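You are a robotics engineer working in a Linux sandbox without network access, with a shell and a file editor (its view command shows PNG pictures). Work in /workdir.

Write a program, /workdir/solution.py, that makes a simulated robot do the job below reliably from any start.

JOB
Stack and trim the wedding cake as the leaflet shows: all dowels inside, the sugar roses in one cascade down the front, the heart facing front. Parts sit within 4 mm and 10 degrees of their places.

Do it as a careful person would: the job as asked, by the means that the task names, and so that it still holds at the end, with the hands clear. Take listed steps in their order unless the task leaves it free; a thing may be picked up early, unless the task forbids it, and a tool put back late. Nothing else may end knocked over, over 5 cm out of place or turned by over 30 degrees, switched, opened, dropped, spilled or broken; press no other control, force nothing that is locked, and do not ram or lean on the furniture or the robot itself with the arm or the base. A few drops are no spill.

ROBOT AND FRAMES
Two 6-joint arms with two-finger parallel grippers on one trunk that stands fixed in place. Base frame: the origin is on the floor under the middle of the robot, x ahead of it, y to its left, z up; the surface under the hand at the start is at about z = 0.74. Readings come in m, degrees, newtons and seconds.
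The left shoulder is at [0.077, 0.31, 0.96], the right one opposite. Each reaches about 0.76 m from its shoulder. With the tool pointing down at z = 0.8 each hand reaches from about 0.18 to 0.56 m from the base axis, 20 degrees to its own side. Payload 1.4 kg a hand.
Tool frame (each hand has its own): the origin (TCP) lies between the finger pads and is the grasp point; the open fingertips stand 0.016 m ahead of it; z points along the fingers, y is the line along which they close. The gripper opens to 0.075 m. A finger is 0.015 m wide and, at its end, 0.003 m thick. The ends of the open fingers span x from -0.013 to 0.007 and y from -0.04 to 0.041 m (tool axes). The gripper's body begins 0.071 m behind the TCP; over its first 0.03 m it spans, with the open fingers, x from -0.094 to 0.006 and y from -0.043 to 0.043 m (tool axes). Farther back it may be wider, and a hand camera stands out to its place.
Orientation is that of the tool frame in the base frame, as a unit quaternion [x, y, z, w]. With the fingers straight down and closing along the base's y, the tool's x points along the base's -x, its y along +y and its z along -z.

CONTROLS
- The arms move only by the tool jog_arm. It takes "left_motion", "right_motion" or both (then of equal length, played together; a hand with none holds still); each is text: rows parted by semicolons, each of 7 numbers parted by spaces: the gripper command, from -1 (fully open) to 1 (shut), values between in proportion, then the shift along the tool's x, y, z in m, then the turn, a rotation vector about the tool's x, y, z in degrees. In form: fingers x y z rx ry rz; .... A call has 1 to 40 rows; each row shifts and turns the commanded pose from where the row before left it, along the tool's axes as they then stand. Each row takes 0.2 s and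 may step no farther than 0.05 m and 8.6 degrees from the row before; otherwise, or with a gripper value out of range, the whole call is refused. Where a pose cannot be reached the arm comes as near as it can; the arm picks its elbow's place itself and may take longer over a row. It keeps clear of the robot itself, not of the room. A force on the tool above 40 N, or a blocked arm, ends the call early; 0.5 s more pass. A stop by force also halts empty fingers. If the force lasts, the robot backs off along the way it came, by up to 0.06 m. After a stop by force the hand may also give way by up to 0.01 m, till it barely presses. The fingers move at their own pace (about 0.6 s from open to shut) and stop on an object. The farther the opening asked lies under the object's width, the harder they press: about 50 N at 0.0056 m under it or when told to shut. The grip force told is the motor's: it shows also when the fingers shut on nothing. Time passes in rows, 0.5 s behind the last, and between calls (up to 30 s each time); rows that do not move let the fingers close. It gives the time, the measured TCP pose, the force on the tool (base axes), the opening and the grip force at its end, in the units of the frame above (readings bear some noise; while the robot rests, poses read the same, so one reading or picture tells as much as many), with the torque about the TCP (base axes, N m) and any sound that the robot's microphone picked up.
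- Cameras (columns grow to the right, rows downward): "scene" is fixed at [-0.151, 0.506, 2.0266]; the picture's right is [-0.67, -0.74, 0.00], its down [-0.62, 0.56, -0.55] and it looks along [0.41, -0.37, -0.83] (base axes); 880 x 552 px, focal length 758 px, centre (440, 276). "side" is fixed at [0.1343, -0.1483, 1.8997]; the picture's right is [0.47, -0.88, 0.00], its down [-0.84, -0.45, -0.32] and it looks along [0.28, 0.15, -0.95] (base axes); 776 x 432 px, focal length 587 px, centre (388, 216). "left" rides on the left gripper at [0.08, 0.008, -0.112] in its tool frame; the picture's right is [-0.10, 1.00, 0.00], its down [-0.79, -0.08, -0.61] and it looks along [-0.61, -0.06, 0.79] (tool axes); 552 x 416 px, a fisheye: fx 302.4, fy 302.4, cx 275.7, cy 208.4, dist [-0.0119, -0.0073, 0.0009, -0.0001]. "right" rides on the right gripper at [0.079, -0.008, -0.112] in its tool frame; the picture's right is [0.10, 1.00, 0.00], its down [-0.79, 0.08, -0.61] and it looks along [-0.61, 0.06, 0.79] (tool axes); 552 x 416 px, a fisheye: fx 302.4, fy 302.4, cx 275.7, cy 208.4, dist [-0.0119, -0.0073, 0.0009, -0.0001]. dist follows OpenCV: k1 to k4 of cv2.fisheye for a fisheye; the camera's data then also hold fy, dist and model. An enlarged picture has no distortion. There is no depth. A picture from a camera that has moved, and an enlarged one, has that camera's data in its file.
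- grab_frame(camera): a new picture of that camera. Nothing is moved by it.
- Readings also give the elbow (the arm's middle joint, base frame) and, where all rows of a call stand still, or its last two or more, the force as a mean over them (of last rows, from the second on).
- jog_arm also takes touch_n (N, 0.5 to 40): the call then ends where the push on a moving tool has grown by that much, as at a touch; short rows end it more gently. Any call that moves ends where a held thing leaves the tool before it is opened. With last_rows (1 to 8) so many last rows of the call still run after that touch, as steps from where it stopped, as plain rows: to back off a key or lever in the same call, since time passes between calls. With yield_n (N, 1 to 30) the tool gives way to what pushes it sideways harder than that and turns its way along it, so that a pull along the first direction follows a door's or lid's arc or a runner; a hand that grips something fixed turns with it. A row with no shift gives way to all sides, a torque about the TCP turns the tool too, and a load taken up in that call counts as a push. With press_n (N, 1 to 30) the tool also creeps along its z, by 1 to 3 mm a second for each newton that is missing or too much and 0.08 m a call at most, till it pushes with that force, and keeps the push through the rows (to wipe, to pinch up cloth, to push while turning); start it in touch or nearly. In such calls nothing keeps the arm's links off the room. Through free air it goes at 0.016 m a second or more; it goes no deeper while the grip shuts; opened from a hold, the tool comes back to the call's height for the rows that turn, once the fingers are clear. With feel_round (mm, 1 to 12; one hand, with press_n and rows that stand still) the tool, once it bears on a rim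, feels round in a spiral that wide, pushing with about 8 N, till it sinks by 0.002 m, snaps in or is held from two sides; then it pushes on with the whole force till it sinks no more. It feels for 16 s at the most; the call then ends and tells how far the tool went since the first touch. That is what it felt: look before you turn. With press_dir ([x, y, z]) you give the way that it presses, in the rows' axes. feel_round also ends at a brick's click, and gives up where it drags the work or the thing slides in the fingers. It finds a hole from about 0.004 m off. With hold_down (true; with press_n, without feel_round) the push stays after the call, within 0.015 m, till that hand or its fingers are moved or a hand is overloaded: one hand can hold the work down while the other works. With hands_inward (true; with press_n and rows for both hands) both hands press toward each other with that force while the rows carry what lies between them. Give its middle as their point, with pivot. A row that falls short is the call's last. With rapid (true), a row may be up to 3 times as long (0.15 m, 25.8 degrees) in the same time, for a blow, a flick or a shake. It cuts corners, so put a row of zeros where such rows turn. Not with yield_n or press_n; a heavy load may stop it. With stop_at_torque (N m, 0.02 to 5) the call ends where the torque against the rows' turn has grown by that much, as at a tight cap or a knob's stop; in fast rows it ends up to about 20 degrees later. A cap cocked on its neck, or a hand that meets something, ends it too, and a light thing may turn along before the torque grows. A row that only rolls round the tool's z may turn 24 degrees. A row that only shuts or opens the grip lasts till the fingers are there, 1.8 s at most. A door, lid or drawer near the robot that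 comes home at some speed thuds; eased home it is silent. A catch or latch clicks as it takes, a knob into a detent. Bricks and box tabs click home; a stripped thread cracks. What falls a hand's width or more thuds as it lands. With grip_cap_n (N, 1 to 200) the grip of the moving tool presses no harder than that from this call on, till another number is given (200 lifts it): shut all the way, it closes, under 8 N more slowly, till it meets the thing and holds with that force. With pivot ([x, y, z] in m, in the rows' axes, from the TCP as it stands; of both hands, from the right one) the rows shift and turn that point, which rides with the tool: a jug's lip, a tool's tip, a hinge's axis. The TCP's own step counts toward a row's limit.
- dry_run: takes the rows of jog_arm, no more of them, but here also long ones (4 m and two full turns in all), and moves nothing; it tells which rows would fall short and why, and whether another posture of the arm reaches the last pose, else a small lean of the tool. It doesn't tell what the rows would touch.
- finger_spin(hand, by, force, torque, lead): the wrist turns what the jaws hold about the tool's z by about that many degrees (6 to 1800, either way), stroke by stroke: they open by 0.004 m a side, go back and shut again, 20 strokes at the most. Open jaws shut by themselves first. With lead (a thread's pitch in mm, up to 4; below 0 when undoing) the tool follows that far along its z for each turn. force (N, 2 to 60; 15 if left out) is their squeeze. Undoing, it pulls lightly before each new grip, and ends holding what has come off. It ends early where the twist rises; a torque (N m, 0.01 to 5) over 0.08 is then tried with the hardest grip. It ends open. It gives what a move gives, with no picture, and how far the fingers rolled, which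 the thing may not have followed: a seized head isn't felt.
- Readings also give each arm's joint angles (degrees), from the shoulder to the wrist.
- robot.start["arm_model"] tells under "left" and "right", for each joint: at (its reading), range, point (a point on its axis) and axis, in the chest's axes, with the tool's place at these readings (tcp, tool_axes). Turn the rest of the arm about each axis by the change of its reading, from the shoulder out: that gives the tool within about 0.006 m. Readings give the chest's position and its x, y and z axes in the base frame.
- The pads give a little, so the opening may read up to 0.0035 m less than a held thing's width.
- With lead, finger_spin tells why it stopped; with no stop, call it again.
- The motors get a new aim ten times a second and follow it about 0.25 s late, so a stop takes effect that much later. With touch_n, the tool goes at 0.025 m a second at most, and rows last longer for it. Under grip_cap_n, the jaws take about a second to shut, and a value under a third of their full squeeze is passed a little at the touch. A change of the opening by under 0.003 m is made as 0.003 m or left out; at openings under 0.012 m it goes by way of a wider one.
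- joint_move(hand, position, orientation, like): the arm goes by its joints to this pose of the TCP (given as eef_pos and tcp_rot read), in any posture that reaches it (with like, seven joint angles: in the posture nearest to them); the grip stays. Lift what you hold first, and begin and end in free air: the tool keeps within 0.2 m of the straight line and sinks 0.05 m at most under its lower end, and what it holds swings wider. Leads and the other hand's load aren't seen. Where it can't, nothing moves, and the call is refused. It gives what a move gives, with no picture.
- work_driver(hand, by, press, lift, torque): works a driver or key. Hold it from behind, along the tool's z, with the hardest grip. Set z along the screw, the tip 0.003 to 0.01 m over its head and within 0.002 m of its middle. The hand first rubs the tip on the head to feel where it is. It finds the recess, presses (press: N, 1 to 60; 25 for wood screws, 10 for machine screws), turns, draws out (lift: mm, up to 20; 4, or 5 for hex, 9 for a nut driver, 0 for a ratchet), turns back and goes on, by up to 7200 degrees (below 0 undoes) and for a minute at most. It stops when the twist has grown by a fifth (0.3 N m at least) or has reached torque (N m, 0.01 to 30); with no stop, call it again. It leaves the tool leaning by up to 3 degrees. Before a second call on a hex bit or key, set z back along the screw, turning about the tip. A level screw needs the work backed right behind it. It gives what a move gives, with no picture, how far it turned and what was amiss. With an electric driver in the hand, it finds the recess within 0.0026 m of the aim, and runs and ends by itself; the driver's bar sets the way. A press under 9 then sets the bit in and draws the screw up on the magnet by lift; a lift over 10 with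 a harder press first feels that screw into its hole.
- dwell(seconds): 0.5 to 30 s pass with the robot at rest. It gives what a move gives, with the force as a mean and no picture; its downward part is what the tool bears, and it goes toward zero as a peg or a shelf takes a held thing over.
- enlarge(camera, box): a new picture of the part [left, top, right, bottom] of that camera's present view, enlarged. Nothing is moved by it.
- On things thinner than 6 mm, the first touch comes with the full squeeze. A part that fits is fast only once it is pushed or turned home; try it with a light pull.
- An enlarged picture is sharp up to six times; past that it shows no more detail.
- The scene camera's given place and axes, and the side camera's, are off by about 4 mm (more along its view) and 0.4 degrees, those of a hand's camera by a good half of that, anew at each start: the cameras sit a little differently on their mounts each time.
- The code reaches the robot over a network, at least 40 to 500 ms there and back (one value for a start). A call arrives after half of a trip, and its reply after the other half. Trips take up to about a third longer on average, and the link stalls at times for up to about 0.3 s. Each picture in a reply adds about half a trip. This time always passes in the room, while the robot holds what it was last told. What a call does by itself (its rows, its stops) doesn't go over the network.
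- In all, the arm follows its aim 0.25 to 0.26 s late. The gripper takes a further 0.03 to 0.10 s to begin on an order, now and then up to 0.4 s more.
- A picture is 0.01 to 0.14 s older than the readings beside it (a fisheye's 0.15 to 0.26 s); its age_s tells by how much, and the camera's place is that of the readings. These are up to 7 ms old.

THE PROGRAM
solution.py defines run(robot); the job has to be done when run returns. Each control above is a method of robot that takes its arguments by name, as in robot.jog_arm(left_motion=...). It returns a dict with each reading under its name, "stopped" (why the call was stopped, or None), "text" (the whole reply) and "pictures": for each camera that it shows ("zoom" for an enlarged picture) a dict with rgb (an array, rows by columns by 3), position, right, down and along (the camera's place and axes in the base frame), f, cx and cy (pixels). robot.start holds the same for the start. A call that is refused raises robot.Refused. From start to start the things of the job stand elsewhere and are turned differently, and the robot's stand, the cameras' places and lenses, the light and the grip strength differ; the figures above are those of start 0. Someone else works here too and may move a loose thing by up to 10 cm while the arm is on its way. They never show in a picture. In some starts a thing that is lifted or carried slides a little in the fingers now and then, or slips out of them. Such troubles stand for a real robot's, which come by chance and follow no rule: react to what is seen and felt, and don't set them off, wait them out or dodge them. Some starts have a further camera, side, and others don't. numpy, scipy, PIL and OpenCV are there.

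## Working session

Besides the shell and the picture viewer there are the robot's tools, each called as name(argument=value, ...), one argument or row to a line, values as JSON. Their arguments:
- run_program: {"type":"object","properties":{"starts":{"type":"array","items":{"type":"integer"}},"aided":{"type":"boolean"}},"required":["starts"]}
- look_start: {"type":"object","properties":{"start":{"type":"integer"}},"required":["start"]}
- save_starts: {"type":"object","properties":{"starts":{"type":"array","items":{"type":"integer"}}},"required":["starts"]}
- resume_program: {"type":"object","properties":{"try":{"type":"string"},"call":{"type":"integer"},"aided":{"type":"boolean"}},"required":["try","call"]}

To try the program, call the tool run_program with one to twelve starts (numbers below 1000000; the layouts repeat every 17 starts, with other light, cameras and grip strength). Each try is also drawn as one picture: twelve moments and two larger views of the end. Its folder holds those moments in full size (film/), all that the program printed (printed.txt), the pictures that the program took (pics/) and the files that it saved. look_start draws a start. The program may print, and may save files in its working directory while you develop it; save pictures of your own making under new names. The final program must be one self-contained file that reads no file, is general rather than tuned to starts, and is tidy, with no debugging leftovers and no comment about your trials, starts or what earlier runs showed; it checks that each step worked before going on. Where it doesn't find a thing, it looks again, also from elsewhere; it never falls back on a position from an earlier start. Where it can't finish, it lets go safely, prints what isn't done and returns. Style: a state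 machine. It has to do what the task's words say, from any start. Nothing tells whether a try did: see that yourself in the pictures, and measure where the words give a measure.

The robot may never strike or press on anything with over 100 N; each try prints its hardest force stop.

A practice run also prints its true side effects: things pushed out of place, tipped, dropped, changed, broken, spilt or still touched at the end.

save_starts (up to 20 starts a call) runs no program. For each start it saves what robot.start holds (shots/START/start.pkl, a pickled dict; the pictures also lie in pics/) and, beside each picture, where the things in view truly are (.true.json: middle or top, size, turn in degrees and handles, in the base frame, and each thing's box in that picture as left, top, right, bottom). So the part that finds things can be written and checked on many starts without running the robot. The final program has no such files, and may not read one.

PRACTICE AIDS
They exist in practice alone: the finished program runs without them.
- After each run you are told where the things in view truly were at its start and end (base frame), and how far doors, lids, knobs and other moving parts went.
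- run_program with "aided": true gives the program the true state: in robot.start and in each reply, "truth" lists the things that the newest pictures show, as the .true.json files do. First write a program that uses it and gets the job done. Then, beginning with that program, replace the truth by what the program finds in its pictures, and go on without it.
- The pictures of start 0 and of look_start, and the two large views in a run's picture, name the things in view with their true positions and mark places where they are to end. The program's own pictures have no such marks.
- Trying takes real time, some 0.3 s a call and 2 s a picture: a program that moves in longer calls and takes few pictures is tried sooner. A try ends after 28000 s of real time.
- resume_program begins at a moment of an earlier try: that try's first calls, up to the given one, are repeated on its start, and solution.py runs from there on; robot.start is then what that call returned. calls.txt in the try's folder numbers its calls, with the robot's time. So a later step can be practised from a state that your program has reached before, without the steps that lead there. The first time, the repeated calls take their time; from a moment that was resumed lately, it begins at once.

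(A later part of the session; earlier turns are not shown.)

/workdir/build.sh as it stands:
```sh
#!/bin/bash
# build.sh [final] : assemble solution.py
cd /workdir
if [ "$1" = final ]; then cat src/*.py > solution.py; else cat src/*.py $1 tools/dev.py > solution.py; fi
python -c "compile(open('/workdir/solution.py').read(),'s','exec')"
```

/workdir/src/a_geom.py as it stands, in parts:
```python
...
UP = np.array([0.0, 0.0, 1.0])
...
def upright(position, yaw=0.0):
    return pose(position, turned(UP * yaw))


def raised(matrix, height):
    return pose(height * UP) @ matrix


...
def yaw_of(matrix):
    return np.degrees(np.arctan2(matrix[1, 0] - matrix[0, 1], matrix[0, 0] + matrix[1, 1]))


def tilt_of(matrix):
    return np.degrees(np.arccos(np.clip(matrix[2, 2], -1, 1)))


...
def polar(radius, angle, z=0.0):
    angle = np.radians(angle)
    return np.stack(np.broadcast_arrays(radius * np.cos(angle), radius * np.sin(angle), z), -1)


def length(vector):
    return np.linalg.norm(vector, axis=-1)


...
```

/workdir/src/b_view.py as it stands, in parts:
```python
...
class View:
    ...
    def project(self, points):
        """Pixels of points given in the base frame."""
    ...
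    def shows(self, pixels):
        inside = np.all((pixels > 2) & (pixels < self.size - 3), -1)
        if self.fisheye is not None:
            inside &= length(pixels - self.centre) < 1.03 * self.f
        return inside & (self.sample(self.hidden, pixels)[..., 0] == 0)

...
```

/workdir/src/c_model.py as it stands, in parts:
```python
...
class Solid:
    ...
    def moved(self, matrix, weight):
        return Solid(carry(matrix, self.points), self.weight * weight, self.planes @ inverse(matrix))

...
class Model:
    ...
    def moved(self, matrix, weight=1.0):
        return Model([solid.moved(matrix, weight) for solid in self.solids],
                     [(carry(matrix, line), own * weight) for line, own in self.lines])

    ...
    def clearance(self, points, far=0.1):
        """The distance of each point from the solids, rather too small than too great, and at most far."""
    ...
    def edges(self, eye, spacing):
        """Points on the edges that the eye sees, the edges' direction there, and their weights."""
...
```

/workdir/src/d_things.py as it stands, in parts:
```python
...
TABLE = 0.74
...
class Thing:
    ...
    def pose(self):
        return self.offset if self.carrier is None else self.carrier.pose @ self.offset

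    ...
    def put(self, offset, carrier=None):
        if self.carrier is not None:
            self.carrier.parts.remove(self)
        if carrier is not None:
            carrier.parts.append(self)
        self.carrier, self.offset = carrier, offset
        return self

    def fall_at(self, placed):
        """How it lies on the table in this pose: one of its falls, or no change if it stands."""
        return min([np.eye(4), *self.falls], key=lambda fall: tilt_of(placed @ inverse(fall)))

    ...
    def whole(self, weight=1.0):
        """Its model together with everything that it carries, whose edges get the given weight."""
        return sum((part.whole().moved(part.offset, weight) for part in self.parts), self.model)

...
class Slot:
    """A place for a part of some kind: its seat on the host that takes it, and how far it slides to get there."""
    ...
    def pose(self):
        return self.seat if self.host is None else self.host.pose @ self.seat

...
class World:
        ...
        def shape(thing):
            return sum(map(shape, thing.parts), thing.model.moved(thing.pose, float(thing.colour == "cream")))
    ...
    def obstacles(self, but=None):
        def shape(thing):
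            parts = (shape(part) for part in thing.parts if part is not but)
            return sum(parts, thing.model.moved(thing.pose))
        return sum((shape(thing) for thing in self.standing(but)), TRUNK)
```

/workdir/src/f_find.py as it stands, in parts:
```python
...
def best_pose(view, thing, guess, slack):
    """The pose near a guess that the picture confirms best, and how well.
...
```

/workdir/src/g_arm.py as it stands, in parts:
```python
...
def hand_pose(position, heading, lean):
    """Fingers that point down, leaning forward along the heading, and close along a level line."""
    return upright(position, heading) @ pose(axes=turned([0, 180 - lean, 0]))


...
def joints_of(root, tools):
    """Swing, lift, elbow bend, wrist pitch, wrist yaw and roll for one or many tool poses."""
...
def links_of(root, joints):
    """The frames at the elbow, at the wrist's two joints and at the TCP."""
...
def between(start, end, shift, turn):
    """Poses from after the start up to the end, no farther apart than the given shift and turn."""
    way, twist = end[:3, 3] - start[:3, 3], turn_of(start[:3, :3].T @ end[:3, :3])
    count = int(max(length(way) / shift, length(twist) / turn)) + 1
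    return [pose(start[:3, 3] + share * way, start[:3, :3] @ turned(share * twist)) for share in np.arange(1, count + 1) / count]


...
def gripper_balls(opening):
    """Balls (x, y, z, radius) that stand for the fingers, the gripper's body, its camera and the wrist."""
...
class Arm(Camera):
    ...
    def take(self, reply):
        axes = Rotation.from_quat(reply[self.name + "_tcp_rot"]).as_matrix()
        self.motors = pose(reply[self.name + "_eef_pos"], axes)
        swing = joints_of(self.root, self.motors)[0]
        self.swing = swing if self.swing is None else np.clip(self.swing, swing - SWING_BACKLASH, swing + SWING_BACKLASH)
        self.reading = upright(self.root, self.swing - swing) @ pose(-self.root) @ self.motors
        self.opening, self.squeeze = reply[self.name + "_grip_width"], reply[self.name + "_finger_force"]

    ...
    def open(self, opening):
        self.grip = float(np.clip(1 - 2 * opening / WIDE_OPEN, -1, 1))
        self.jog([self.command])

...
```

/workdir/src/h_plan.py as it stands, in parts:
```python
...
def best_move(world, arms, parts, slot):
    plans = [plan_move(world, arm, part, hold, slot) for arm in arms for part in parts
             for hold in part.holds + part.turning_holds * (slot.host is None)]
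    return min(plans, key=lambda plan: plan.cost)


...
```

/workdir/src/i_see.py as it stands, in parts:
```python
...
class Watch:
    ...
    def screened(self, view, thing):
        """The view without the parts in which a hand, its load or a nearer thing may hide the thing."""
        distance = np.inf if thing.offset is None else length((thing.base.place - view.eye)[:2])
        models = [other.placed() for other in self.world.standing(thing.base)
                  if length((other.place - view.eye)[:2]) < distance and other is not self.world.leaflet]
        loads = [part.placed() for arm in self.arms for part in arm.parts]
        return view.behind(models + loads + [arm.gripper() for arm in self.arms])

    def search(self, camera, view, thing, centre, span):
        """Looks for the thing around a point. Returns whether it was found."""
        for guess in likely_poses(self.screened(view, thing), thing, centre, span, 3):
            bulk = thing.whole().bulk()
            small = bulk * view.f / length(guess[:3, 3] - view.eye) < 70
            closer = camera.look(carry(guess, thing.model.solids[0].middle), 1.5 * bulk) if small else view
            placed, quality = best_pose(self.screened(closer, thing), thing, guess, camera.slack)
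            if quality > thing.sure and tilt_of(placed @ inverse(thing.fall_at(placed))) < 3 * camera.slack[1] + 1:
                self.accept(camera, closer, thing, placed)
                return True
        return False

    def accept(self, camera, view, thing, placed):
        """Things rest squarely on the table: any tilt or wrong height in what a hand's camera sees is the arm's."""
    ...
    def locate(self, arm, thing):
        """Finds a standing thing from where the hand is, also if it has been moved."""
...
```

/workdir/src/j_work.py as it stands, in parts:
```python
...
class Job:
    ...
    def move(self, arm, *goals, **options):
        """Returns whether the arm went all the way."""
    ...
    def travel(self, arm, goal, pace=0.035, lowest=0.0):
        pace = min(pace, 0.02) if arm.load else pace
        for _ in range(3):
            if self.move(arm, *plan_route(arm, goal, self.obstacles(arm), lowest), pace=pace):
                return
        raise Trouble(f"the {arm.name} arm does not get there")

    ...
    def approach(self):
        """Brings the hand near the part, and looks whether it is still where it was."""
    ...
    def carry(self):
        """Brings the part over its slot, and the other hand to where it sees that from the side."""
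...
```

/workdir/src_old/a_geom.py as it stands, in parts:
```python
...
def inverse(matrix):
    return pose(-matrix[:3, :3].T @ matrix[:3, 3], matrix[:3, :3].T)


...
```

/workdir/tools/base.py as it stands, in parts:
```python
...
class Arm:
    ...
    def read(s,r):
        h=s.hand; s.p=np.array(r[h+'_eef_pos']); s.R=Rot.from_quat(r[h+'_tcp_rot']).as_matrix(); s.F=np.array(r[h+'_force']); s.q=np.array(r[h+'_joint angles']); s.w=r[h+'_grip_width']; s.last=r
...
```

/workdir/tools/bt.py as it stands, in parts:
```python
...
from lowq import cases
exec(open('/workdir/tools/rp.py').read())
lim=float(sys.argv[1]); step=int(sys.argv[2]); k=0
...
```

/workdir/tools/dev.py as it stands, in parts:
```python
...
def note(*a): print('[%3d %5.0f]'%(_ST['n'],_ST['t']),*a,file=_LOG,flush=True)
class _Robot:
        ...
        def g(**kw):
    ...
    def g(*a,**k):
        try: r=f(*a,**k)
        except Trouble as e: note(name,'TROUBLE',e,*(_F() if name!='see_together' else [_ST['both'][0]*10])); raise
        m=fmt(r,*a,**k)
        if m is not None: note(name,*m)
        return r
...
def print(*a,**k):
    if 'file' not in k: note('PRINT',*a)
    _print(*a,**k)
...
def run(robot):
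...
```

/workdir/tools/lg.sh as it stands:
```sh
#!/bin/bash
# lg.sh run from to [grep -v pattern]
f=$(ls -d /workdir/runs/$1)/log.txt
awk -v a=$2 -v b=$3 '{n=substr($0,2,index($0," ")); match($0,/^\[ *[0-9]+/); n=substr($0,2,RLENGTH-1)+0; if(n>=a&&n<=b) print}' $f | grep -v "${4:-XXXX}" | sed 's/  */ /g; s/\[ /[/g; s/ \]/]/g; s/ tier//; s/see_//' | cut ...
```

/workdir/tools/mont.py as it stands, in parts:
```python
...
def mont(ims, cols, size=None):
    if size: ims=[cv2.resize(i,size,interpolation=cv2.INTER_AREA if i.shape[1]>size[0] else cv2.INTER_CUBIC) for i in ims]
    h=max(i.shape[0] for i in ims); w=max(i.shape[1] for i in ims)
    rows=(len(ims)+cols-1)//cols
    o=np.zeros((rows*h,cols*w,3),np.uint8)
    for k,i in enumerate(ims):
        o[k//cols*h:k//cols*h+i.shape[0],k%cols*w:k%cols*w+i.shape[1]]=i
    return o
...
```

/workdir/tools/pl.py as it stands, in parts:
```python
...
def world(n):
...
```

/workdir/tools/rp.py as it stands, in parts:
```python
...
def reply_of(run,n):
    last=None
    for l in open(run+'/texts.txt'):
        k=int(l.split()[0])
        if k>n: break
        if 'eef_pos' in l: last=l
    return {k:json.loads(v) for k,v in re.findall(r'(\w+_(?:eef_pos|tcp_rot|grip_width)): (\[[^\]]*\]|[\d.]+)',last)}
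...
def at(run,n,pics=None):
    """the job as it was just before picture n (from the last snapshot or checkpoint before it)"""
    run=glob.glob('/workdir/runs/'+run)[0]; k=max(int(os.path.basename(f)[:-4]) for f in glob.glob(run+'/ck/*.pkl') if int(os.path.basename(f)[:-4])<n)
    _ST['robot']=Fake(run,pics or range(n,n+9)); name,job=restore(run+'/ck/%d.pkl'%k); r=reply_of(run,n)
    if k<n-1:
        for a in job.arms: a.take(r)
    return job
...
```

resume_program(
  try="050_start1023",
  call=695,
)

```text
start 1023: the program ran to its end; ended at 1140 s after 26 calls; force stops 0; side effects: none; picture: runs/052_start1023/film.png
truly, at the start (base frame, m): long dowel middle [0.512, 0.267, 0.786], turned -76.0 degrees; long dowel middle [0.524, 0.219, 0.786], turned -76.0 degrees; long dowel middle [0.535, 0.17, 0.786], turned -76.0 degrees; long dowel middle [0.547, 0.122, 0.786], turned -76.0 degrees; medium cake tier middle [0.3, 0.215, 0.786], turned 161.0 degrees; short dowel middle [0.469, 0.231, 0.777], turned -76.0 degrees; short dowel middle [0.481, 0.183, 0.777], turned -76.0 degrees; short dowel middle [0.493, 0.134, 0.777], turned -76.0 degrees; small cake tier middle [0.364, -0.358, 0.78], turned 102.0 degrees; blue sugar rose middle [0.545, -0.265, 0.775], turned -81.0 degrees; pink sugar rose middle [0.555, -0.324, 0.775], turned -81.0 degrees; blue sugar rose middle [0.565, -0.383, 0.775], turned -81.0 degrees; pink sugar rose middle [0.497, -0.303, 0.775], turned -81.0 degrees; blue sugar rose middle [0.507, -0.362, 0.775], turned -81.0 degrees; heart topper middle [0.504, -0.502, 0.78], turned -68.0 degrees; sugar flower block middle [0.528, -0.328, 0.754], turned -81.0 degrees
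truly, at the end (base frame, m): medium cake tier middle [0.4, -0.101, 0.896], turned -89.0 degrees; small cake tier middle [0.4, -0.1, 0.952], turned 180.0 degrees; blue sugar rose middle [0.312, -0.106, 0.847], turned -90.0 degrees; pink sugar rose middle [0.321, -0.062, 0.847], turned -98.0 degrees; blue sugar rose middle [0.35, -0.027, 0.847], turned -110.0 degrees; pink sugar rose middle [0.343, -0.107, 0.909], turned -69.0 degrees; blue sugar rose middle [0.364, -0.145, 0.909], turned -20.0 degrees; heart topper middle [0.4, -0.1, 1.008], turned 90.0 degrees; sugar flower block middle [0.528, -0.328, 0.754], turned -81.0 degrees; large cake tier middle [0.4, -0.1, 0.81], turned -90.0 degrees; dowel block middle [0.5, 0.187, 0.754], turned -76.0 degrees
In step 'choose': no arm can bring the heart on the small tier.
In step 'choose': no arm can bring the heart on the small tier.
In step 'choose': no arm can bring the heart on the small tier.
In step 'choose': no arm can bring the heart on the small tier.
In step 'choose': no arm can bring the heart on the small tier.
In step 'choose': no arm can bring the heart on the small tier.
In step 'choose': no arm can bring the heart on the small tier.
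In step 'choose': no arm can bring the heart on the small tier.
Not done: heart on the small tier.
```

```bash
cd /workdir && W=170 tools/lg.sh 052_start1023 0 9999 | head -24; python tools/ovm.py -3 500 '052_start1023:699,700,701'
```

```text
[695 0] ===== recover
[696 1003] ===== survey
[697 1004] go right 6 [270. -440. 1040.] [25. 15.] err [127.3 306.4 11.9] 82.5 w 75.0
[698 1009] go right 6 [270. -440. 1040.] [25. 15.] err [2.2 2.9 -0.5] 1.0 w 75.0
[700 1009] search scene heart (array([329.4, -189.4, 756.]), 49) q 0.60
[700 1009] ===== choose
[700 1009] PRINT In step 'choose': no arm can bring the heart on the small.
[700 1009] ===== recover
[701 1029] ===== survey
[703 1029] search scene heart (array([328.7, -186. , 756.]), 49) q 0.68
[703 1029] ===== choose
[703 1029] PRINT In step 'choose': no arm can bring the heart on the small.
[703 1029] ===== recover
[704 1048] ===== survey
[706 1048] search scene heart (array([324.2, -185.9, 756.]), 46) q 0.61
[706 1048] ===== choose
[706 1048] PRINT In step 'choose': no arm can bring the heart on the small.
[706 1048] ===== recover
[707 1066] ===== survey
[709 1066] search scene heart (array([325.8, -186.5, 756.]), 47) q 0.60
[709 1066] ===== choose
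[709 1066] PRINT In step 'choose': no arm can bring the heart on the small.
[709 1066] ===== recover
[710 1085] ===== survey
no picture 052_start1023:699,700,701 701
```

View /workdir/my/m1.png

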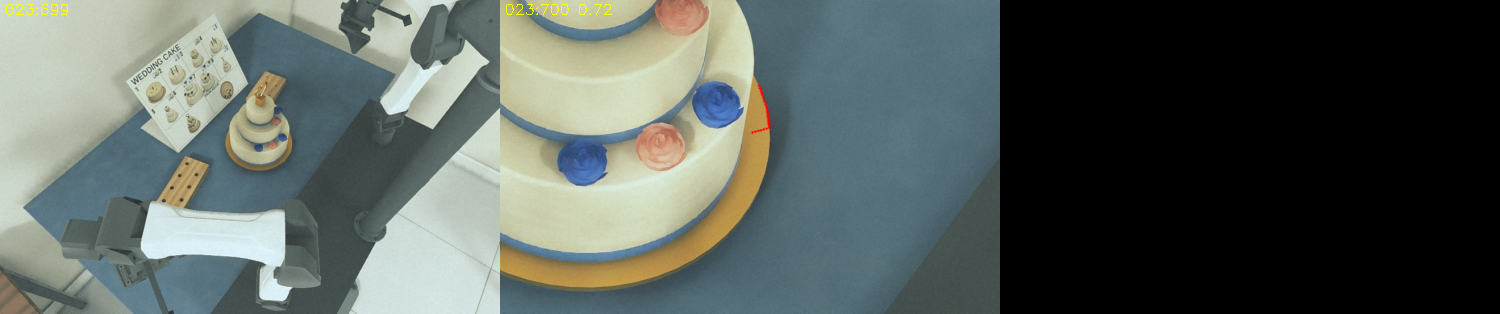

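```bash
cd /workdir && python - <<'EOF'
import sys; sys.path.insert(0,'tools'); from ed import *
I='src/i_see.py'
between(I,"            placed, quality = best_pose(self.screened(closer","                self.accept(camera, closer",'''            clear = self.screened(closer, thing)
            placed, quality = best_pose(clear, thing, guess, camera.slack)
            in_view = clear.shows(clear.project(thing.whole().moved(placed).edges(clear.eye, 0.004)[0])).mean()
            if quality > thing.sure and in_view > 0.45 and tilt_of(placed @ inverse(thing.fall_at(placed))) < 3 * camera.slack[1] + 1:
''')
EOF
cat > x/e13.py <<'EOF'
def experiment(job,R):
    """stands the heart at a chosen place and yaw, pushes it over, and lets the job go on"""
    W=job.world; h=W.heart; x,y,yaw,edge=map(float,open('/workdir/my/fall.txt').read().split())
    if x:
        stop=Slot('heart',None,upright([x,y,TABLE],yaw-90*edge))
        job.arm,job.part,job.hold,job.slot,job.grasp,job.spin=best_move(W,job.arms,[h],stop)[1:]
        s=job.approach
        while s.__name__!='choose': s=s()
    else:
        job.arm,job.part,job.hold,job.slot,job.grasp,job.spin=best_move(W,job.arms,[h],job.todo[0])[1:]; job.approach()
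        yaw=yaw_of(h.pose)+yaw+90*edge
    arm=job.arm; p=h.place; d=polar(1,yaw); head=np.degrees(np.arctan2(*(p-arm.root)[1::-1]))
    job.travel(arm,hand_pose(p-0.05*d+0.16*UP,head,30)); arm.open(0.012)
    job.move(arm,hand_pose(p-(0.04+0.02*edge)*d+0.075*UP,head,30),pace=0.015); job.move(arm,hand_pose(p+0.012*d+0.075*UP,head,30),pace=0.012,free=False)
    job.move(arm,raised(arm.pose,0.08)); h.put(None)
    job.run(job.recover)
EOF
./build.sh x/e13.py; echo /workdir/runs/050_start1023/ck/683.pkl > resume.txt; echo 0 0 0 0 > my/fall.txt
```

```text
(no output)
```

resume_program(
  try="050_start1023",
  call=683,
)

```text
start 1023: the program ran to its end; ended at 1119 s after 62 calls; force stops 0; side effects: none; picture: runs/053_start1023/film.png
truly, at the start (base frame, m): long dowel middle [0.512, 0.267, 0.786], turned -76.0 degrees; long dowel middle [0.524, 0.219, 0.786], turned -76.0 degrees; long dowel middle [0.535, 0.17, 0.786], turned -76.0 degrees; long dowel middle [0.547, 0.122, 0.786], turned -76.0 degrees; medium cake tier middle [0.3, 0.215, 0.786], turned 161.0 degrees; short dowel middle [0.469, 0.231, 0.777], turned -76.0 degrees; short dowel middle [0.481, 0.183, 0.777], turned -76.0 degrees; short dowel middle [0.493, 0.134, 0.777], turned -76.0 degrees; small cake tier middle [0.364, -0.358, 0.78], turned 102.0 degrees; blue sugar rose middle [0.545, -0.265, 0.775], turned -81.0 degrees; pink sugar rose middle [0.555, -0.324, 0.775], turned -81.0 degrees; blue sugar rose middle [0.565, -0.383, 0.775], turned -81.0 degrees; pink sugar rose middle [0.497, -0.303, 0.775], turned -81.0 degrees; blue sugar rose middle [0.507, -0.362, 0.775], turned -81.0 degrees; heart topper middle [0.504, -0.502, 0.78], turned -68.0 degrees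; sugar flower block middle [0.528, -0.328, 0.754], turned -81.0 degrees
truly, at the end (base frame, m): medium cake tier middle [0.4, -0.101, 0.896], turned -89.0 degrees; small cake tier middle [0.4, -0.1, 0.952], turned 180.0 degrees; blue sugar rose middle [0.312, -0.106, 0.847], turned -90.0 degrees; pink sugar rose middle [0.321, -0.062, 0.847], turned -98.0 degrees; blue sugar rose middle [0.35, -0.027, 0.847], turned -110.0 degrees; pink sugar rose middle [0.343, -0.107, 0.909], turned -69.0 degrees; blue sugar rose middle [0.364, -0.145, 0.909], turned -20.0 degrees; heart topper middle [0.4, -0.1, 1.008], turned -90.0 degrees; sugar flower block middle [0.528, -0.328, 0.754], turned -81.0 degrees; large cake tier middle [0.4, -0.1, 0.81], turned -90.0 degrees; dowel block middle [0.5, 0.187, 0.754], turned -76.0 degrees
The cake is finished.
```

```bash
cd /workdir && W=170 tools/lg.sh 053_start1023 0 9999 | head -70
```

```text
[683 0] ===== approach
[684 978] go right 6 [455.5 -446.4 865.2] [-68. 48.] err [1.5 -1.8 1.7] 0.7 w 38.1
[685 978] locate right heart q 0.74 [-2.2 0.6 1.4] [-1.5 1.3 3.4] at [504.1 -500.9 740.] 21.8 corr [1.4 1.6 -1.7] [-1.1 1.2 2.3]
[686 982] go right 1 [457.7 -519.5 900.] [-24.3 30.] err [-0.7 0.8 -0.7] 0.2 w 38.1
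[688 987] go right 1 [467. -515.8 815.] [-24.3 30.] err [-2.1 0.1 -1.3] 0.2 w 10.9
[689 990] go right 1 [515.2 -496.4 815.] [-24.3 30.] err [0.5 0.1 0.4] 0.1 w 10.9 F [-4.7 1.3 0.]
[690 992] go right 1 [515.8 -496.3 895.4] [-24.5 30.] err [0.6 -0. 0.1] 0.5 w 10.9
[690 992] ===== recover
[691 993] ===== survey
[692 998] go right 6 [270. -440. 1040.] [25. 15.] err [2.1 1.2 2.1] 0.8 w 75.0
[695 998] search scene heart (array([530.7, -485.8, 756.]), 19) q 0.38
[695 998] ===== choose
[695 998] plan heart False right 2.6 [18.6 24.] 0
[695 998] ===== approach
[696 1023] go right 1 [507.3 -480.2 879.4] [18.6 24.] err [-1.6 -2. -0.8] 0.3 w 75.0
[697 1023] locate right heart q 0.72 [-0.3 -0.1 0.8] [-0.4 0.6 -0.1] at [524.1 -480.9 756.] 18.7 corr [3.9 3. -0.1] [-1.4 -1.2 2.5]
[697 1023] ===== grip
[699 1029] go right 1 [540.7 -475.3 794.2] [18.7 24.] err [-1.9 0.8 -0.9] 0.1 w 51.0
[700 1029] register right heart q 0.74 [0.2 -0.7 0.2] [0.1 0.1 -0.1]
[701 1031] go right 1 [540.7 -475.3 776.2] [18.7 24.] err [0.7 -1.4 1.4] 0.4 w 51.0
[702 1031] register right heart q 0.75 [0.1 -0.6 -0.] [0.2 -0.1 0.]
[702 1031] grasp miss [-3.8 -0.9 -7.5]
[703 1032] go right 1 [540.7 -475.3 769.2] [18.7 24.] err [-1.5 1. -1.] 0.3 w 51.0
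[704 1032] register right heart q 0.78 [0.4 0.7 -0.4] [-0. -0.1 0.1]
[704 1032] grasp miss [1.7 0.9 -0.1]
[705 1036] close right w 21.7 11.4
[706 1037] go right 1 [537.9 -474.3 776.9] [18.9 23.5] err [-2.9 1.5 -6.3] 1.0 w 21.7 F [0.2 0.5 -2.6]
[706 1037] ===== set_down
[707 1044] go right 6 [329.9 -420.4 784.9] [-104.8 23.5] err [-0.1 -2.3 -0.9] 0.4 w 21.7
[708 1046] go right 1 [329.9 -420.4 765.9] [-104.8 23.5] err [0.5 0.8 1.9] 0.4 w 21.7 F [-0.5 -1.4 3.2]
[708 1046] ===== release
[710 1050] go right 1 [330.2 -419.5 827.5] [-105. 23.5] err [1. -0.2 1.9] 0.2 w 49.7
[710 1050] ===== check
[711 1050] locate right heart q 0.67 [-0. -0.3 -0.5] [-0.4 -0. -0.1] at [334.4 -400. 756.] -105.7 corr [3.3 7.8 -1.6] [-0.6 2.1 2.1]
[711 1050] ===== choose
[711 1050] plan heart True right 6.8 [-105.7 -44.] 0
[711 1050] ===== approach
[712 1064] go right 1 [326.4 -428.6 866.8] [-105.7 -44.] err [1. 0.8 -2.3] 0.2 w 49.7
[713 1064] locate right heart q 0.83 [-0.1 0. 0.3] [0.3 0.3 0.2] at [332.6 -395.5 756.] -105.2 corr [4.9 5.9 1.8] [-1.2 1.4 1.5]
[713 1064] ===== grip
[715 1068] go right 1 [324.8 -424.1 793.6] [-105.2 -44.] err [-0.3 1.2 -0.9] 0.7 w 71.7
[716 1068] register right heart q 0.83 [0.5 -0.9 0.7] [-0.1 0.1 -0.]
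[717 1070] go right 1 [324.8 -424.1 775.6] [-105.2 -44.] err [0.9 -0. 1.4] 0.1 w 71.7
[718 1070] register right heart q 0.82 [-0.1 -1. 0.] [-0. 0. 0.]
[718 1070] grasp miss [6.7 0.7 -5.2]
[719 1072] go right 1 [324.8 -424.1 768.6] [-105.2 -44.] err [0.4 -1.6 -0.6] 0.6 w 71.7
[720 1072] register right heart q 0.76 [-0. -0.4 -0.] [-0.2 0.1 0.]
[720 1072] grasp miss [-1.2 0.7 -0.3]
[721 1077] close right w 21.5 13.3
[722 1079] go right 1 [325.3 -426.3 796.] [-104.8 -43.5] err [-1.2 0.4 -1.] 0.3 w 21.5 F [3. -2.2 -2.3]
[722 1079] ===== carry
[723 1088] go right 6 [389.2 -99.5 1046.4] [0.7 56.5] err [-0.7 0.3 -1.8] 1.2 w 21.5
[724 1088] locate right large q 0.89 [-1.3 4.9 1.1] [-0.5 1.1 1.1] at [404.5 -99.5 850.] 0.1 corr [1.9 1.6 -0.5] [-0.7 0.7 2.6]
[725 1089] post [0.4 0.5 0.7 0.8] [-70. 45.]
[727 1094] go left 1 [342.1 55. 1096.9] [-70. 45.] err [-1. -0.2 1.3] 0.5 w 75.0
[728 1094] locate left large q 0.90 [12. 8.6 -5.4] [1.2 -2.4 -0.7] at [404.5 -99.5 850.] 0.1 corr [5.1 6.3 -5.5] [1.6 1.7 2.]
[730 1094] SEEK 1 [7.3 9.4 6.2 4.9] [6.9 9.4 8.5 8.1]
[730 1094] together q [69 93 84 80] sq [100. 100.] off [-17.9 -0. 30.1] lean 60.3 H [-0.1 0.2 0.8]
[730 1094] miss [-2.3 -6.2 19.7] tilt 3.9 yaw 0.1
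[731 1098] go right 1 [386.6 -99.6 1034.1] [0.4 60.3] err [-0.3 -0.1 2.5] 0.3 w 21.5
[733 1098] together q [72 94 79 79] sq [100. 100.] off [-17.7 0. 30.1] lean 60.2 H [-0.1 0.1 0.3]
[733 1098] miss [0.2 0. 14.2] tilt 0.1 yaw 0.7
[733 1098] ===== align
[734 1100] go right 1 [386.7 -99.8 1026.1] [1. 60.3] err [0.3 0.5 -0.5] 0.1 w 21.5
[736 1100] together q [84 95 80 86] sq [100. 100.] off [-17.6 0.1 30.1] lean 60.1 H [-0. -0. -0.2]
[736 1100] miss [0. 0.3 4.] tilt 0.2 yaw 0.7
[736 1100] ===== enter
[737 1103] go right 1 [386.8 -99.8 1014.] [0.9 60.3] err [0.3 0.1 0.8] 0.2 w 21.5 F [-0.5 -0.5 1.4]
[739 1103] together q [86 91 80 82] sq [100. 100.] off [-17.7 0.1 30.1] lean 60.2 H [0. -0. 0.1]
[739 1103] miss [0.2 0.5 -7.5] tilt 0.4 yaw 0.8
```

```bash
cd /workdir && cat > x/e13.py <<'EOF'
def experiment(job,R):
    """stands the heart at chosen places and yaws, pushes it over, and lets the job go on"""
    W=job.world; h=W.heart; slot=job.todo[0]
    for line in open('/workdir/my/fall.txt').read().strip().split(';'):
        x,y,yaw,edge=map(float,line.split()); h.done=False; job.todo=[slot]; note('CASE',line)
        stops=[Slot('heart',None,upright([x+dx,y,TABLE],yaw-90*edge+dy)) for dx in (0,-0.02) for dy in (0,15,-15)]
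        plan=min((best_move(W,job.arms,[h],s) for s in stops),key=lambda p:p.cost)
        if np.isinf(plan.cost): print('skip',line); continue
        job.arm,job.part,job.hold,job.slot,job.grasp,job.spin=plan[1:]; yaw=yaw_of(job.slot.pose)+90*edge
        s=job.approach
        while s.__name__!='choose': s=s()
        if h.carrier is not None or length(h.place-job.slot.pose[:3,3])>0.03: print('not moved',line); continue
        arm=job.arm; p=h.place; d=polar(1,yaw); head=np.degrees(np.arctan2(*(p-arm.root)[1::-1]))
        job.travel(arm,hand_pose(p-0.05*d+0.16*UP,head,30)); arm.open(0.012)
        job.move(arm,hand_pose(p-(0.04+0.025*edge)*d+0.075*UP,head,30),pace=0.015); job.move(arm,hand_pose(p+(0.022-0.02*edge)*d+0.075*UP,head,30),pace=0.012,free=False)
        job.move(arm,raised(arm.pose,0.08)); h.put(None); print('case',line)
        job.run(job.recover)
        if job.todo: break
EOF
cat > tools/fl.sh <<'EOF'
#!/bin/bash
grep -E "CASE|plan |search|PRINT|locate.*heart|close|heights|STOP|SOUND|TROUBLE" /workdir/runs/$1*/log.txt | sed -E 's/  */ /g; s/\[ /[/g; s/ \]/]/g; s/^\[([0-9]+) [0-9]+\]/\1/; s/locate (.).* heart q ([0-9.]+) .* at (\[[^]]*\] [-0-9.]+).*/L\1 \2 \3/; s/heights \[.*\] best//; s/array//; s/heart //' | cut -c1-90 | awk '/CASE/{printf "\n"} {printf "%s | ", $0}'; echo
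EOF
chmod +x tools/fl.sh; ./build.sh x/e13.py; echo "0.50 -0.50 180 0; 0.50 -0.50 -90 0; 0.45 -0.50 100 0; 0.50 -0.50 30 1; 0.42 -0.48 -150 1; 0.33 -0.36 -60 0" > my/fall.txt
```

```text
(no output)
```

resume_program(
  try="050_start1023",
  call=683,
)

```text
start 1023: the program crashed; ended at 1794 s after 365 calls; force stops 1, the hardest at 40 N; side effects: tier bottom broken; picture: runs/054_start1023/film.png
truly, at the start (base frame, m): long dowel middle [0.512, 0.267, 0.786], turned -76.0 degrees; long dowel middle [0.524, 0.219, 0.786], turned -76.0 degrees; long dowel middle [0.535, 0.17, 0.786], turned -76.0 degrees; long dowel middle [0.547, 0.122, 0.786], turned -76.0 degrees; medium cake tier middle [0.3, 0.215, 0.786], turned 161.0 degrees; short dowel middle [0.469, 0.231, 0.777], turned -76.0 degrees; short dowel middle [0.481, 0.183, 0.777], turned -76.0 degrees; short dowel middle [0.493, 0.134, 0.777], turned -76.0 degrees; small cake tier middle [0.364, -0.358, 0.78], turned 102.0 degrees; blue sugar rose middle [0.545, -0.265, 0.775], turned -81.0 degrees; pink sugar rose middle [0.555, -0.324, 0.775], turned -81.0 degrees; blue sugar rose middle [0.565, -0.383, 0.775], turned -81.0 degrees; pink sugar rose middle [0.497, -0.303, 0.775], turned -81.0 degrees; blue sugar rose middle [0.507, -0.362, 0.775], turned -81.0 degrees; heart topper middle [0.504, -0.502, 0.78], turned -68.0 degrees; sugar flower block middle [0.528, -0.328, 0.754], turned -81.0 degrees
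truly, at the end (base frame, m): medium cake tier middle [0.408, -0.103, 0.889], turned -91.0 degrees; small cake tier middle [0.408, -0.103, 0.945], turned 180.0 degrees; blue sugar rose middle [0.321, -0.107, 0.831], turned -86.0 degrees; pink sugar rose middle [0.331, -0.064, 0.831], turned 14.0 degrees; blue sugar rose middle [0.36, -0.029, 0.831], turned -103.0 degrees; pink sugar rose middle [0.35, -0.109, 0.902], turned -70.0 degrees; blue sugar rose middle [0.37, -0.147, 0.902], turned -20.0 degrees; heart topper middle [0.408, -0.103, 1.001], turned 89.0 degrees; large cake tier middle [0.408, -0.103, 0.799], turned -91.0 degrees; sugar flower block middle [0.528, -0.328, 0.754], turned -81.0 degrees; leaflet middle [0.709, -0.113, 0.873], turned -89.0 degrees; dowel block middle [0.5, 0.187, 0.754], turned -76.0 degrees
case 0.50 -0.50 180 0
In step 'grip': the left arm has met something.
In step 'grip': the left arm has met something.
In step 'grip': the left arm has met something.
In step 'grip': the fingers do not get around the heart.
In step 'grip': the fingers do not get around the heart.
The cake is finished.
case  0.50 -0.50 -90 0
The cake is finished.
case  0.45 -0.50 100 0
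In step 'set_down': the heart has slipped out of the fingers.
The cake is finished.
Traceback (most recent call last):
  File "solution.py", line 1863, in run
    if 'experiment' in globals(): experiment(job,R)
                                  ~~~~~~~~~~^^^^^^^
  File "solution.py", line 1736, in experiment
    while s.__name__!='choose': s=s()
                                  ~^^
  File "solution.py", line 1821, in g
    return f(job,*a)
  File "solution.py", line 1557, in approach
    self.watch.locate(arm, part.base)
    ~~~~~~~~~~~~~~~~~^^^^^^^^^^^^^^^^
  File "solution.py", line 1830, in g
    return f(*a,**k)
  File "solution.py", line 1788, in g
    try: r=f(*a,**k)
           ~^^^^^^^^
  File "solution.py", line 1248, in locate
    raise Trouble(f"the {thing.name} is not in sight")
<run_path>.Trouble: the large tier is not in sight
```

```bash
cd /workdir && tools/fl.sh 054
```

```text
683 CASE 0.50 -0.50 180 0 | 685 Lr 0.83 [503.3 -497.5 740.] 21.8 | 693 close right w 21.8 16.9 | 699 Lr 0.88 [479.1 -497. 740.] -164.5 | 704 PRINT case 0.50 -0.50 180 0 | 710 search scene None q 0.43 | 712 search side (([462. , -503.2, 756.]), -164) q 0.34 | 712 plan False right 0.7 [16.3 26.] 0 | 714 Lr 0.86 [458. -495.7 756.] -163.6 | 722 close right w 21.6 13.5 | 729 Lr 0.71 [338. 155.1 756.] -120.5 | 729 plan True left 7.4 [-120.5 -44.] 0 | 732 Ll 0.75 [339. 150.2 756.] -122.2 | 736 STOP stopped in row 7 (left hand): the arm was blocked; the commanded pose is now the  | 736 PRINT In step 'grip': the left arm has met something. | 740 plan True left 8.6 [-122.2 -40.] 0 | 742 Ll 0.85 [339.2 145.3 756.] -122.1 | 746 STOP stopped in row 8 (left hand): the arm was blocked (forearm on something outside); | 746 PRINT In step 'grip': the left arm has met something. | 750 plan True left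 9.3 [-122.1 -40.] 0 | 752 Ll 0.83 [340.7 144.3 756.] -122.1 | 758 STOP stopped in row 8 (left hand): the force on the tool passed its limit at 40 N (the | 758 PRINT In step 'grip': the left arm has met something. | 762 plan True left 11.7 [-122.1 -40.] 0 | 764 Ll 0.82 [342.9 138.5 756.] -123.0 | 785 PRINT In step 'grip': the fingers do not get around the heart. | 789 plan True left 10.4 [-123. -40.] 0 | 791 Ll 0.81 [344.1 137.1 756.] -122.9 | 812 PRINT In step 'grip': the fingers do not get around the heart. | 817 plan True left 11.0 [-122.9 -40.] 0 | 819 Ll 0.88 [341.3 136.1 756.] -123.0 | 833 close left w 21.5 13.9 | 855  0.80 at 0.2 yaw -0.4 right | 857 PRINT The cake is finished. | 
857 CASE 0.50 -0.50 -90 0 | 869 close right w 21.8 16.2 | 875 Lr 0.79 [503.2 -501.8 740.] -105.2 | 880 PRINT case 0.50 -0.50 -90 0 | 886 search scene (([503.4, -518.3, 756.]), -102) q 0.31 | 886 plan False right 2.8 [-102.4 12.] 0 | 888 Lr 0.78 [489.9 -517.7 756.] -102.3 | 896 close right w 21.5 12.8 | 902 Lr 0.74 [334.1 -406.3 756.] -105.1 | 902 plan True right 6.8 [-105.1 -44.] 0 | 904 Lr 0.86 [334.5 -401.5 756.] -105.2 | 912 close right w 21.5 14.1 | 934  0.83 at 0.3 yaw 0.4 left | 936 PRINT The cake is finished. | 
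936 CASE 0.45 -0.50 100 0 | 948 close right w 21.8 15.1 | 954 Lr 0.83 [454.5 -503.5 740.] 84.6 | 959 PRINT case 0.45 -0.50 100 0 | 963 search scene (([483.4, -477.2, 756.]), 100) q 0.48 | 963 plan False right 0.8 [-80.3 26.] 0 | 965 Lr 0.83 [462. -486.3 756.] 99.3 | 973 close right w 21.6 13.9 | 975 STOP stopped in row 6 (right hand): the held thing left the tool; the commanded pose i | 975 PRINT In step 'set_down': the has slipped out of the fingers. | 981 search scene (([399.5, -442.7, 756.]), -24) q 0.31 | 981 plan False right 1.7 [-24.1 6.] 0 | 983 Lr 0.79 [387. -457.2 756.] -25.1 | 993 close right w 21.5 14.1 | 999 Lr 0.69 [327.6 -431.2 756.] 59.5 | 999 plan True right 8.2 [59.5 -40.] 0 | 1001 Lr 0.85 [334.5 -429.7 756.] 60.9 | 1009 close right w 21.6 12.5 | 1043  0.85 at 0.3 yaw -0.1 left | 1045 PRINT The cake is finished. | 
1045 CASE 0.50 -0.50 30 1 | 1048 search scene large tier (([409.9, -97.8, 850.]), 0) q 0.78 | 1048 locate TROUBLE the large tier is not in sight q 0.78 [0.4 -0.5 -0.9] [-0. -0. -0.1] | 
```

```bash
cd /workdir; W=200 tools/lg.sh 054_start1023 729 760 | head -40; grep -E "^(736|746|758) " runs/054_start1023/texts.txt | cut -c1-420; ls runs/054_start1023/film | head -20; W=200 tools/lg.sh 054_start1023 963 981 | head -30
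```

```text
[729 1081] locate right heart q 0.71 [-0.1 -0.3 0.3] [0.2 -0.1 -0.] at [338. 155.1 756.] -120.5 corr [-3. 1.9 -3.1] [-1.3 -0.2 1.7]
[729 1081] ===== choose
[729 1081] plan heart True left 7.4 [-120.5 -44.] 0
[729 1081] ===== approach
[730 1098] go right 6 [270. -440. 1040.] [25. 15.] err [-1.1 1.7 1.1] 0.3 w 49.6
[731 1104] go left 6 [323. 129.6 866.8] [-120.5 -44.] err [-1.8 -2.2 1.8] 1.0 w 75.0
[732 1104] locate left heart q 0.75 [0.1 -0.3 1.8] [0.6 -0.9 -0.3] at [339. 150.2 756.] -122.2 corr [4.5 6.3 -1.7] [0.6 -0.3 4.7]
[732 1104] ===== grip
[734 1110] go left 6 [323.2 125.2 793.6] [-122.2 -44.] err [6.2 -16.7 13.4] 5.4 w 72.1
[735 1110] register left heart q 0.78 [-0.3 1.8 0.9] [0.1 -0. -0.1]
[736 1112] STOP stopped in row 7 (left hand): the arm was blocked; the commanded pose is now the measured one
[736 1112] go left 1 [323.2 125.2 775.6] [-122.2 -44.] err [5. -20.9 14.4] 5.0 w 72.1
[736 1112] PRINT In step 'grip': the left arm has met something.
[736 1112] ===== recover
[738 1116] go left 1 [327.1 105. 850.9] [-123.8 -42.2] err [-2.6 4.7 -11.9] 1.8 w 72.1
[739 1117] ===== survey
[740 1124] go left 6 [270. 440. 1040.] [-25. 15.] err [-2.6 3.3 -16.3] 3.5 w 75.0
[740 1124] ===== choose
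[740 1124] plan heart True left 8.6 [-122.2 -40.] 0
[740 1124] ===== approach
[741 1139] go left 6 [323.2 125.2 866.8] [-122.2 -40.] err [0.9 -1.9 -0.4] 0.7 w 75.0
[742 1139] locate left heart q 0.85 [-0. 0. -0.1] [0.2 0. 0.1] at [339.2 145.3 756.] -122.1 corr [4.8 3. -1.2] [0.4 -0.9 4.4]
[742 1139] ===== grip
[744 1143] go left 1 [323.4 120.2 793.6] [-122.1 -40.] err [2.8 -4.9 22.1] 0.9 w 72.1
[745 1143] register left heart q 0.78 [0.9 0.8 0.6] [0. -0.1 0.1]
[746 1146] STOP stopped in row 8 (left hand): the arm was blocked (forearm on something outside); the commanded pose is now th
[746 1146] go left 1 [323.4 120.2 775.6] [-122.1 -40.] err [8.6 -33.5 7.5] 8.4 w 72.1
[746 1146] PRINT In step 'grip': the left arm has met something.
[746 1146] ===== recover
[748 1149] go left 1 [347.4 111.9 836.7] [-123.5 -36.9] err [-3.6 1.9 -6.] 1.1 w 72.1
[749 1151] ===== survey
[750 1158] go left 6 [270. 440. 1040.] [-25. 15.] err [7.5 5.9 -3.5] 1.4 w 75.0
[750 1158] ===== choose
[750 1158] plan heart True left 9.3 [-122.1 -40.] 0
[750 1158] ===== approach
[751 1173] go left 6 [323.4 120.2 866.8] [-122.1 -40.] err [-2. 4.1 -5.3] 1.2 w 75.0
[752 1173] locate left heart q 0.83 [-0. 0. -0.6] [0.1 0.3 0.1] at [340.7 144.3 756.] -122.1 corr [5.5 2.3 -0.2] [-0. -0.7 4.2]
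[752 1173] ===== grip
[754 1177] go left 1 [325. 119.2 793.6] [-122.1 -40.] err [2.3 -6.9 20.8] 1.3 w 72.1
[755 1177] register left heart q 0.78 [0.8 1.6 1.4] [-0.1 -0. 0.1]
736 jog_arm 'stopped in row 7 (left hand): the arm was blocked; the commanded pose is now the measured one' time: 1112.4 // left_eef_pos: [0.3229, 0.0992, 0.7925] // left_tcp_rot: [0.797, 0.483, 0.343, -0.121] // left_force: [-1.0, -1.4, 2.1] // left_mean force: [-2.6, -0.58, 10.11] // left_torque: [0.03, 0.04, -0.02] // left_grip_width: 0.0721 // left_finger_force: 0.0 // left_joint angles: [60.7, 47.4, 0.0, 102.9, 
746 jog_arm 'stopped in row 8 (left hand): the arm was blocked (forearm on something outside); the commanded pose is now the measured one' time: 1145.8 // left_eef_pos: [0.3277, 0.0839, 0.7847] // left_tcp_rot: [0.804, 0.496, 0.317, -0.082] // left_force: [-0.6, 0.0, 2.0] // left_mean force: [-4.89, 3.68, 9.54] // left_torque: [0.01, -0.02, -0.03] // left_grip_width: 0.0721 // left_finger_force: 0.1 // left_joint ang
758 jog_arm 'stopped in row 8 (left hand): the force on the tool passed its limit at 40 N (the readings are from after the stop); the commanded pose is now the measured one' time: 1182.3 // left_eef_pos: [0.3319, 0.087, 0.7731] // left_tcp_rot: [0.804, 0.503, 0.306, -0.085] // left_force: [0.0, -2.1, -1.9] // left_mean force: [-10.79, -5.42, 25.37] // left_torque: [-0.19, 0.06, 0.0] // left_grip_width: 0.0721 // left
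00_966s.png
01_1022s.png
02_1077s.png
03_1139s.png
04_1273s.png
05_1340s.png
06_1428s.png
07_1504s.png
08_1609s.png
09_1658s.png
10_1794s.png
11_1794s.png
[963 1609] search scene heart (array([483.4, -477.2, 756.]), 100) q 0.48
[963 1609] ===== choose
[963 1609] plan heart False right 0.8 [-80.3 26.] 0
[963 1609] ===== approach
[964 1632] go right 6 [480.5 -459.9 879.4] [-80.3 26.] err [-0.8 -2.2 -3.] 0.4 w 75.0
[965 1632] locate right heart q 0.83 [-0.3 1.6 2.8] [-0.3 -0. -0.4] at [462. -486.3 756.] 99.3 corr [-7. 1.1 2.2] [-0.2 0.1 2.3]
[965 1632] ===== grip
[967 1637] go right 1 [459.2 -469. 794.2] [-80.7 26.] err [2.4 -0.3 -1.1] 0.1 w 51.0
[968 1637] register right heart q 0.61 [1.3 5.1 1.6] [-0. 0.2 0.]
[969 1639] go right 1 [459.2 -469. 776.2] [-80.7 26.] err [-0.5 -0.9 0.3] 0.3 w 51.0
[970 1639] register right heart q 0.66 [0.1 3.1 1.6] [-1. 0.3 0.4]
[970 1639] grasp miss [-6.3 -1.3 -3.5]
[971 1642] go right 1 [459.2 -469. 769.2] [-80.7 26.] err [-0.8 -0. -0.9] 0.6 w 51.0
[972 1642] register right heart q 0.65 [0.1 0.2 0.2] [-0. 0. -0.1]
[972 1642] grasp miss [0.4 -0.9 1.1]
[973 1645] close right w 21.6 13.9
[974 1647] go right 1 [457.7 -468.4 777.6] [-81. 25.6] err [-0.7 0.1 -2.7] 0.6 w 21.6 F [-0.1 -0.4 -3.]
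[974 1647] ===== set_down
[975 1650] STOP stopped in row 6 (right hand): the held thing left the tool; the commanded pose is now the measured one
[975 1650] go right 6 [328.2 136.8 785.6] [59.6 25.6] err [122.4 -602.6 147.6] 140.8 w 0.0
[975 1650] PRINT In step 'set_down': the heart has slipped out of the fingers.
[975 1650] ===== recover
[976 1651] ===== survey
[977 1657] go right 6 [270. -440. 1040.] [25. 15.] err [-2.4 2.1 -0.2] 0.4 w 74.6
[981 1657] search scene heart (array([399.5, -442.7, 756.]), -24) q 0.31
[981 1657] ===== choose
[981 1657] plan heart False right 1.7 [-24.1 6.] 0
[981 1657] ===== approach
```

View /workdir/runs/054_start1023/film.png

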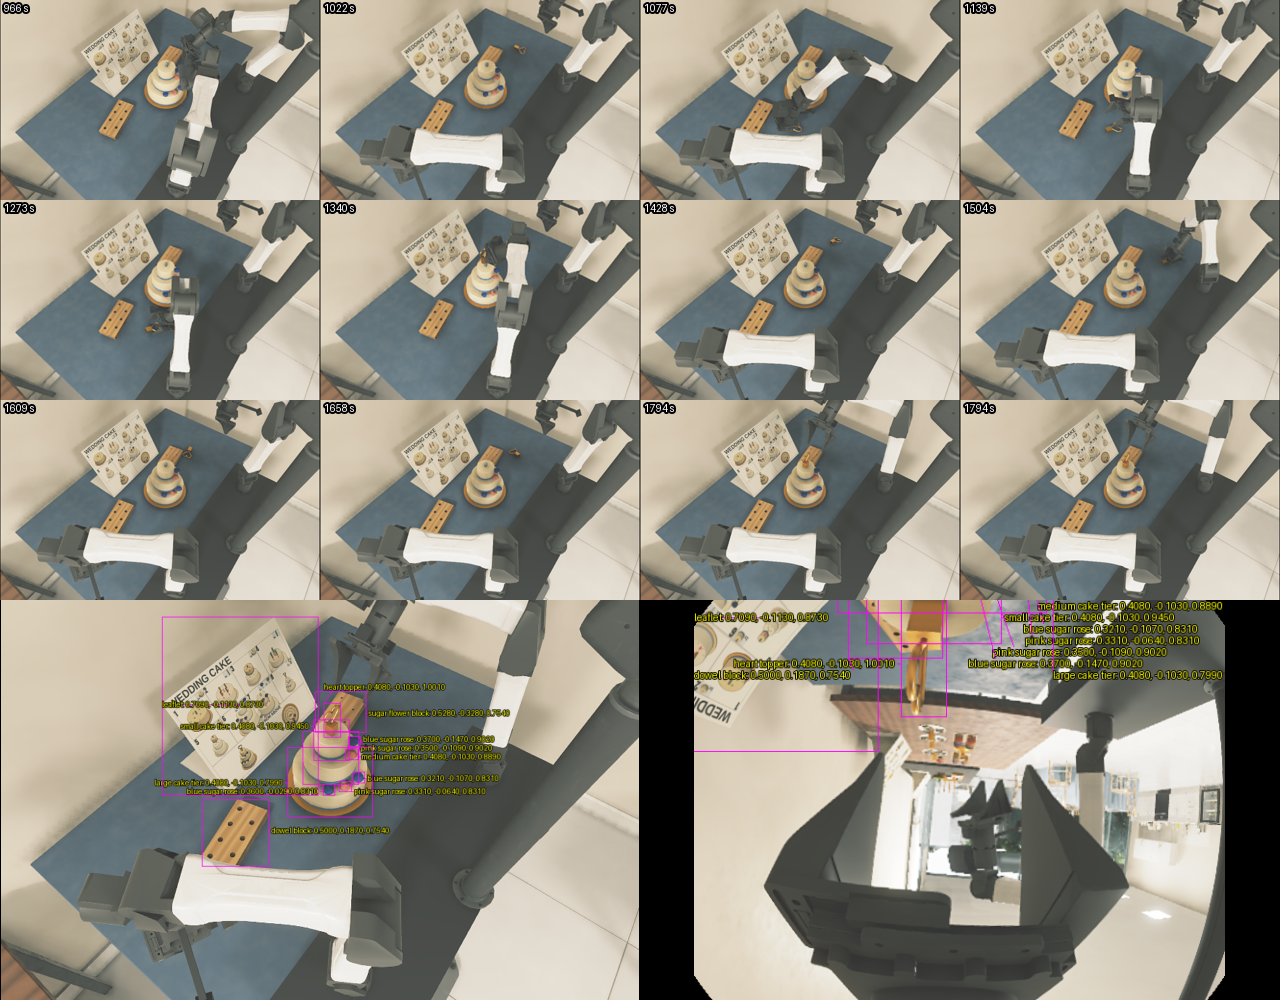

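```bash
cd /workdir && cat > /tmp/t.py <<'EOF'
exec(open('/workdir/tools/rp.py').read())
for n in (732,735,736,745,746,755,758,785,812,833):
    job=at('054_start1023',n+1); run='/workdir/runs/054_start1023'; a=job.arms[0]; a.take(reply_of(run,n)); O=job.world.obstacles(job.world.heart)
    q=joints_of(a.root,a.pose); L=[f[:3,3] for f in links_of(a.root,q)]
    seg=lambda p,r:1000*O.clearance(p+np.linspace(0,1,9)[:,None]*(r-p),0.3)
    B=gripper_balls(a.opening); g=O.clearance(carry(a.pose,B[:,:3]),0.3)-B[:,3]
    print(n,q.round(),'fore',seg(L[0],L[1])[4:].round(),'wrist',seg(L[1],L[2])[::4].round(),'hand %.0f'%(1000*g.min()),B[g.argmin()]*1000,L[1]*1000,L[2]*1000)
EOF
python /tmp/t.py; python - <<'EOF'
import sys,glob,cv2
sys.path.insert(0,'/workdir/tools'); from mont import mont
ims=[]
for f,b in (('03_1139s',0),('04_1273s',0),('07_1504s',1),('05_1340s',2)):
    im=cv2.imread('/workdir/runs/054_start1023/film/%s.png'%f); h,w=im.shape[:2]
    x0,x1,y0,y1=[(.35,.75,.25,.85),(.55,.95,0,.6),(.35,.75,.1,.7)][b]
    ims.append(cv2.resize(im[int(y0*h):int(y1*h),int(x0*w):int(x1*w)],(640,600),interpolation=cv2.INTER_CUBIC))
cv2.imwrite('/workdir/my/m1.png',mont(ims,2))
EOF
```

```text
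Traceback (most recent call last):
  File "/tmp/t.py", line 3, in <module>
    job=at('054_start1023',n+1); run='/workdir/runs/054_start1023'; a=job.arms[0]; a.take(reply_of(run,n)); O=job.world.obstacles(job.world.heart)
                                                                                   ~~~~~~^^^^^^^^^^^^^^^^^
  File "<string>", line 867, in take
KeyError: 'left_finger_force'
```

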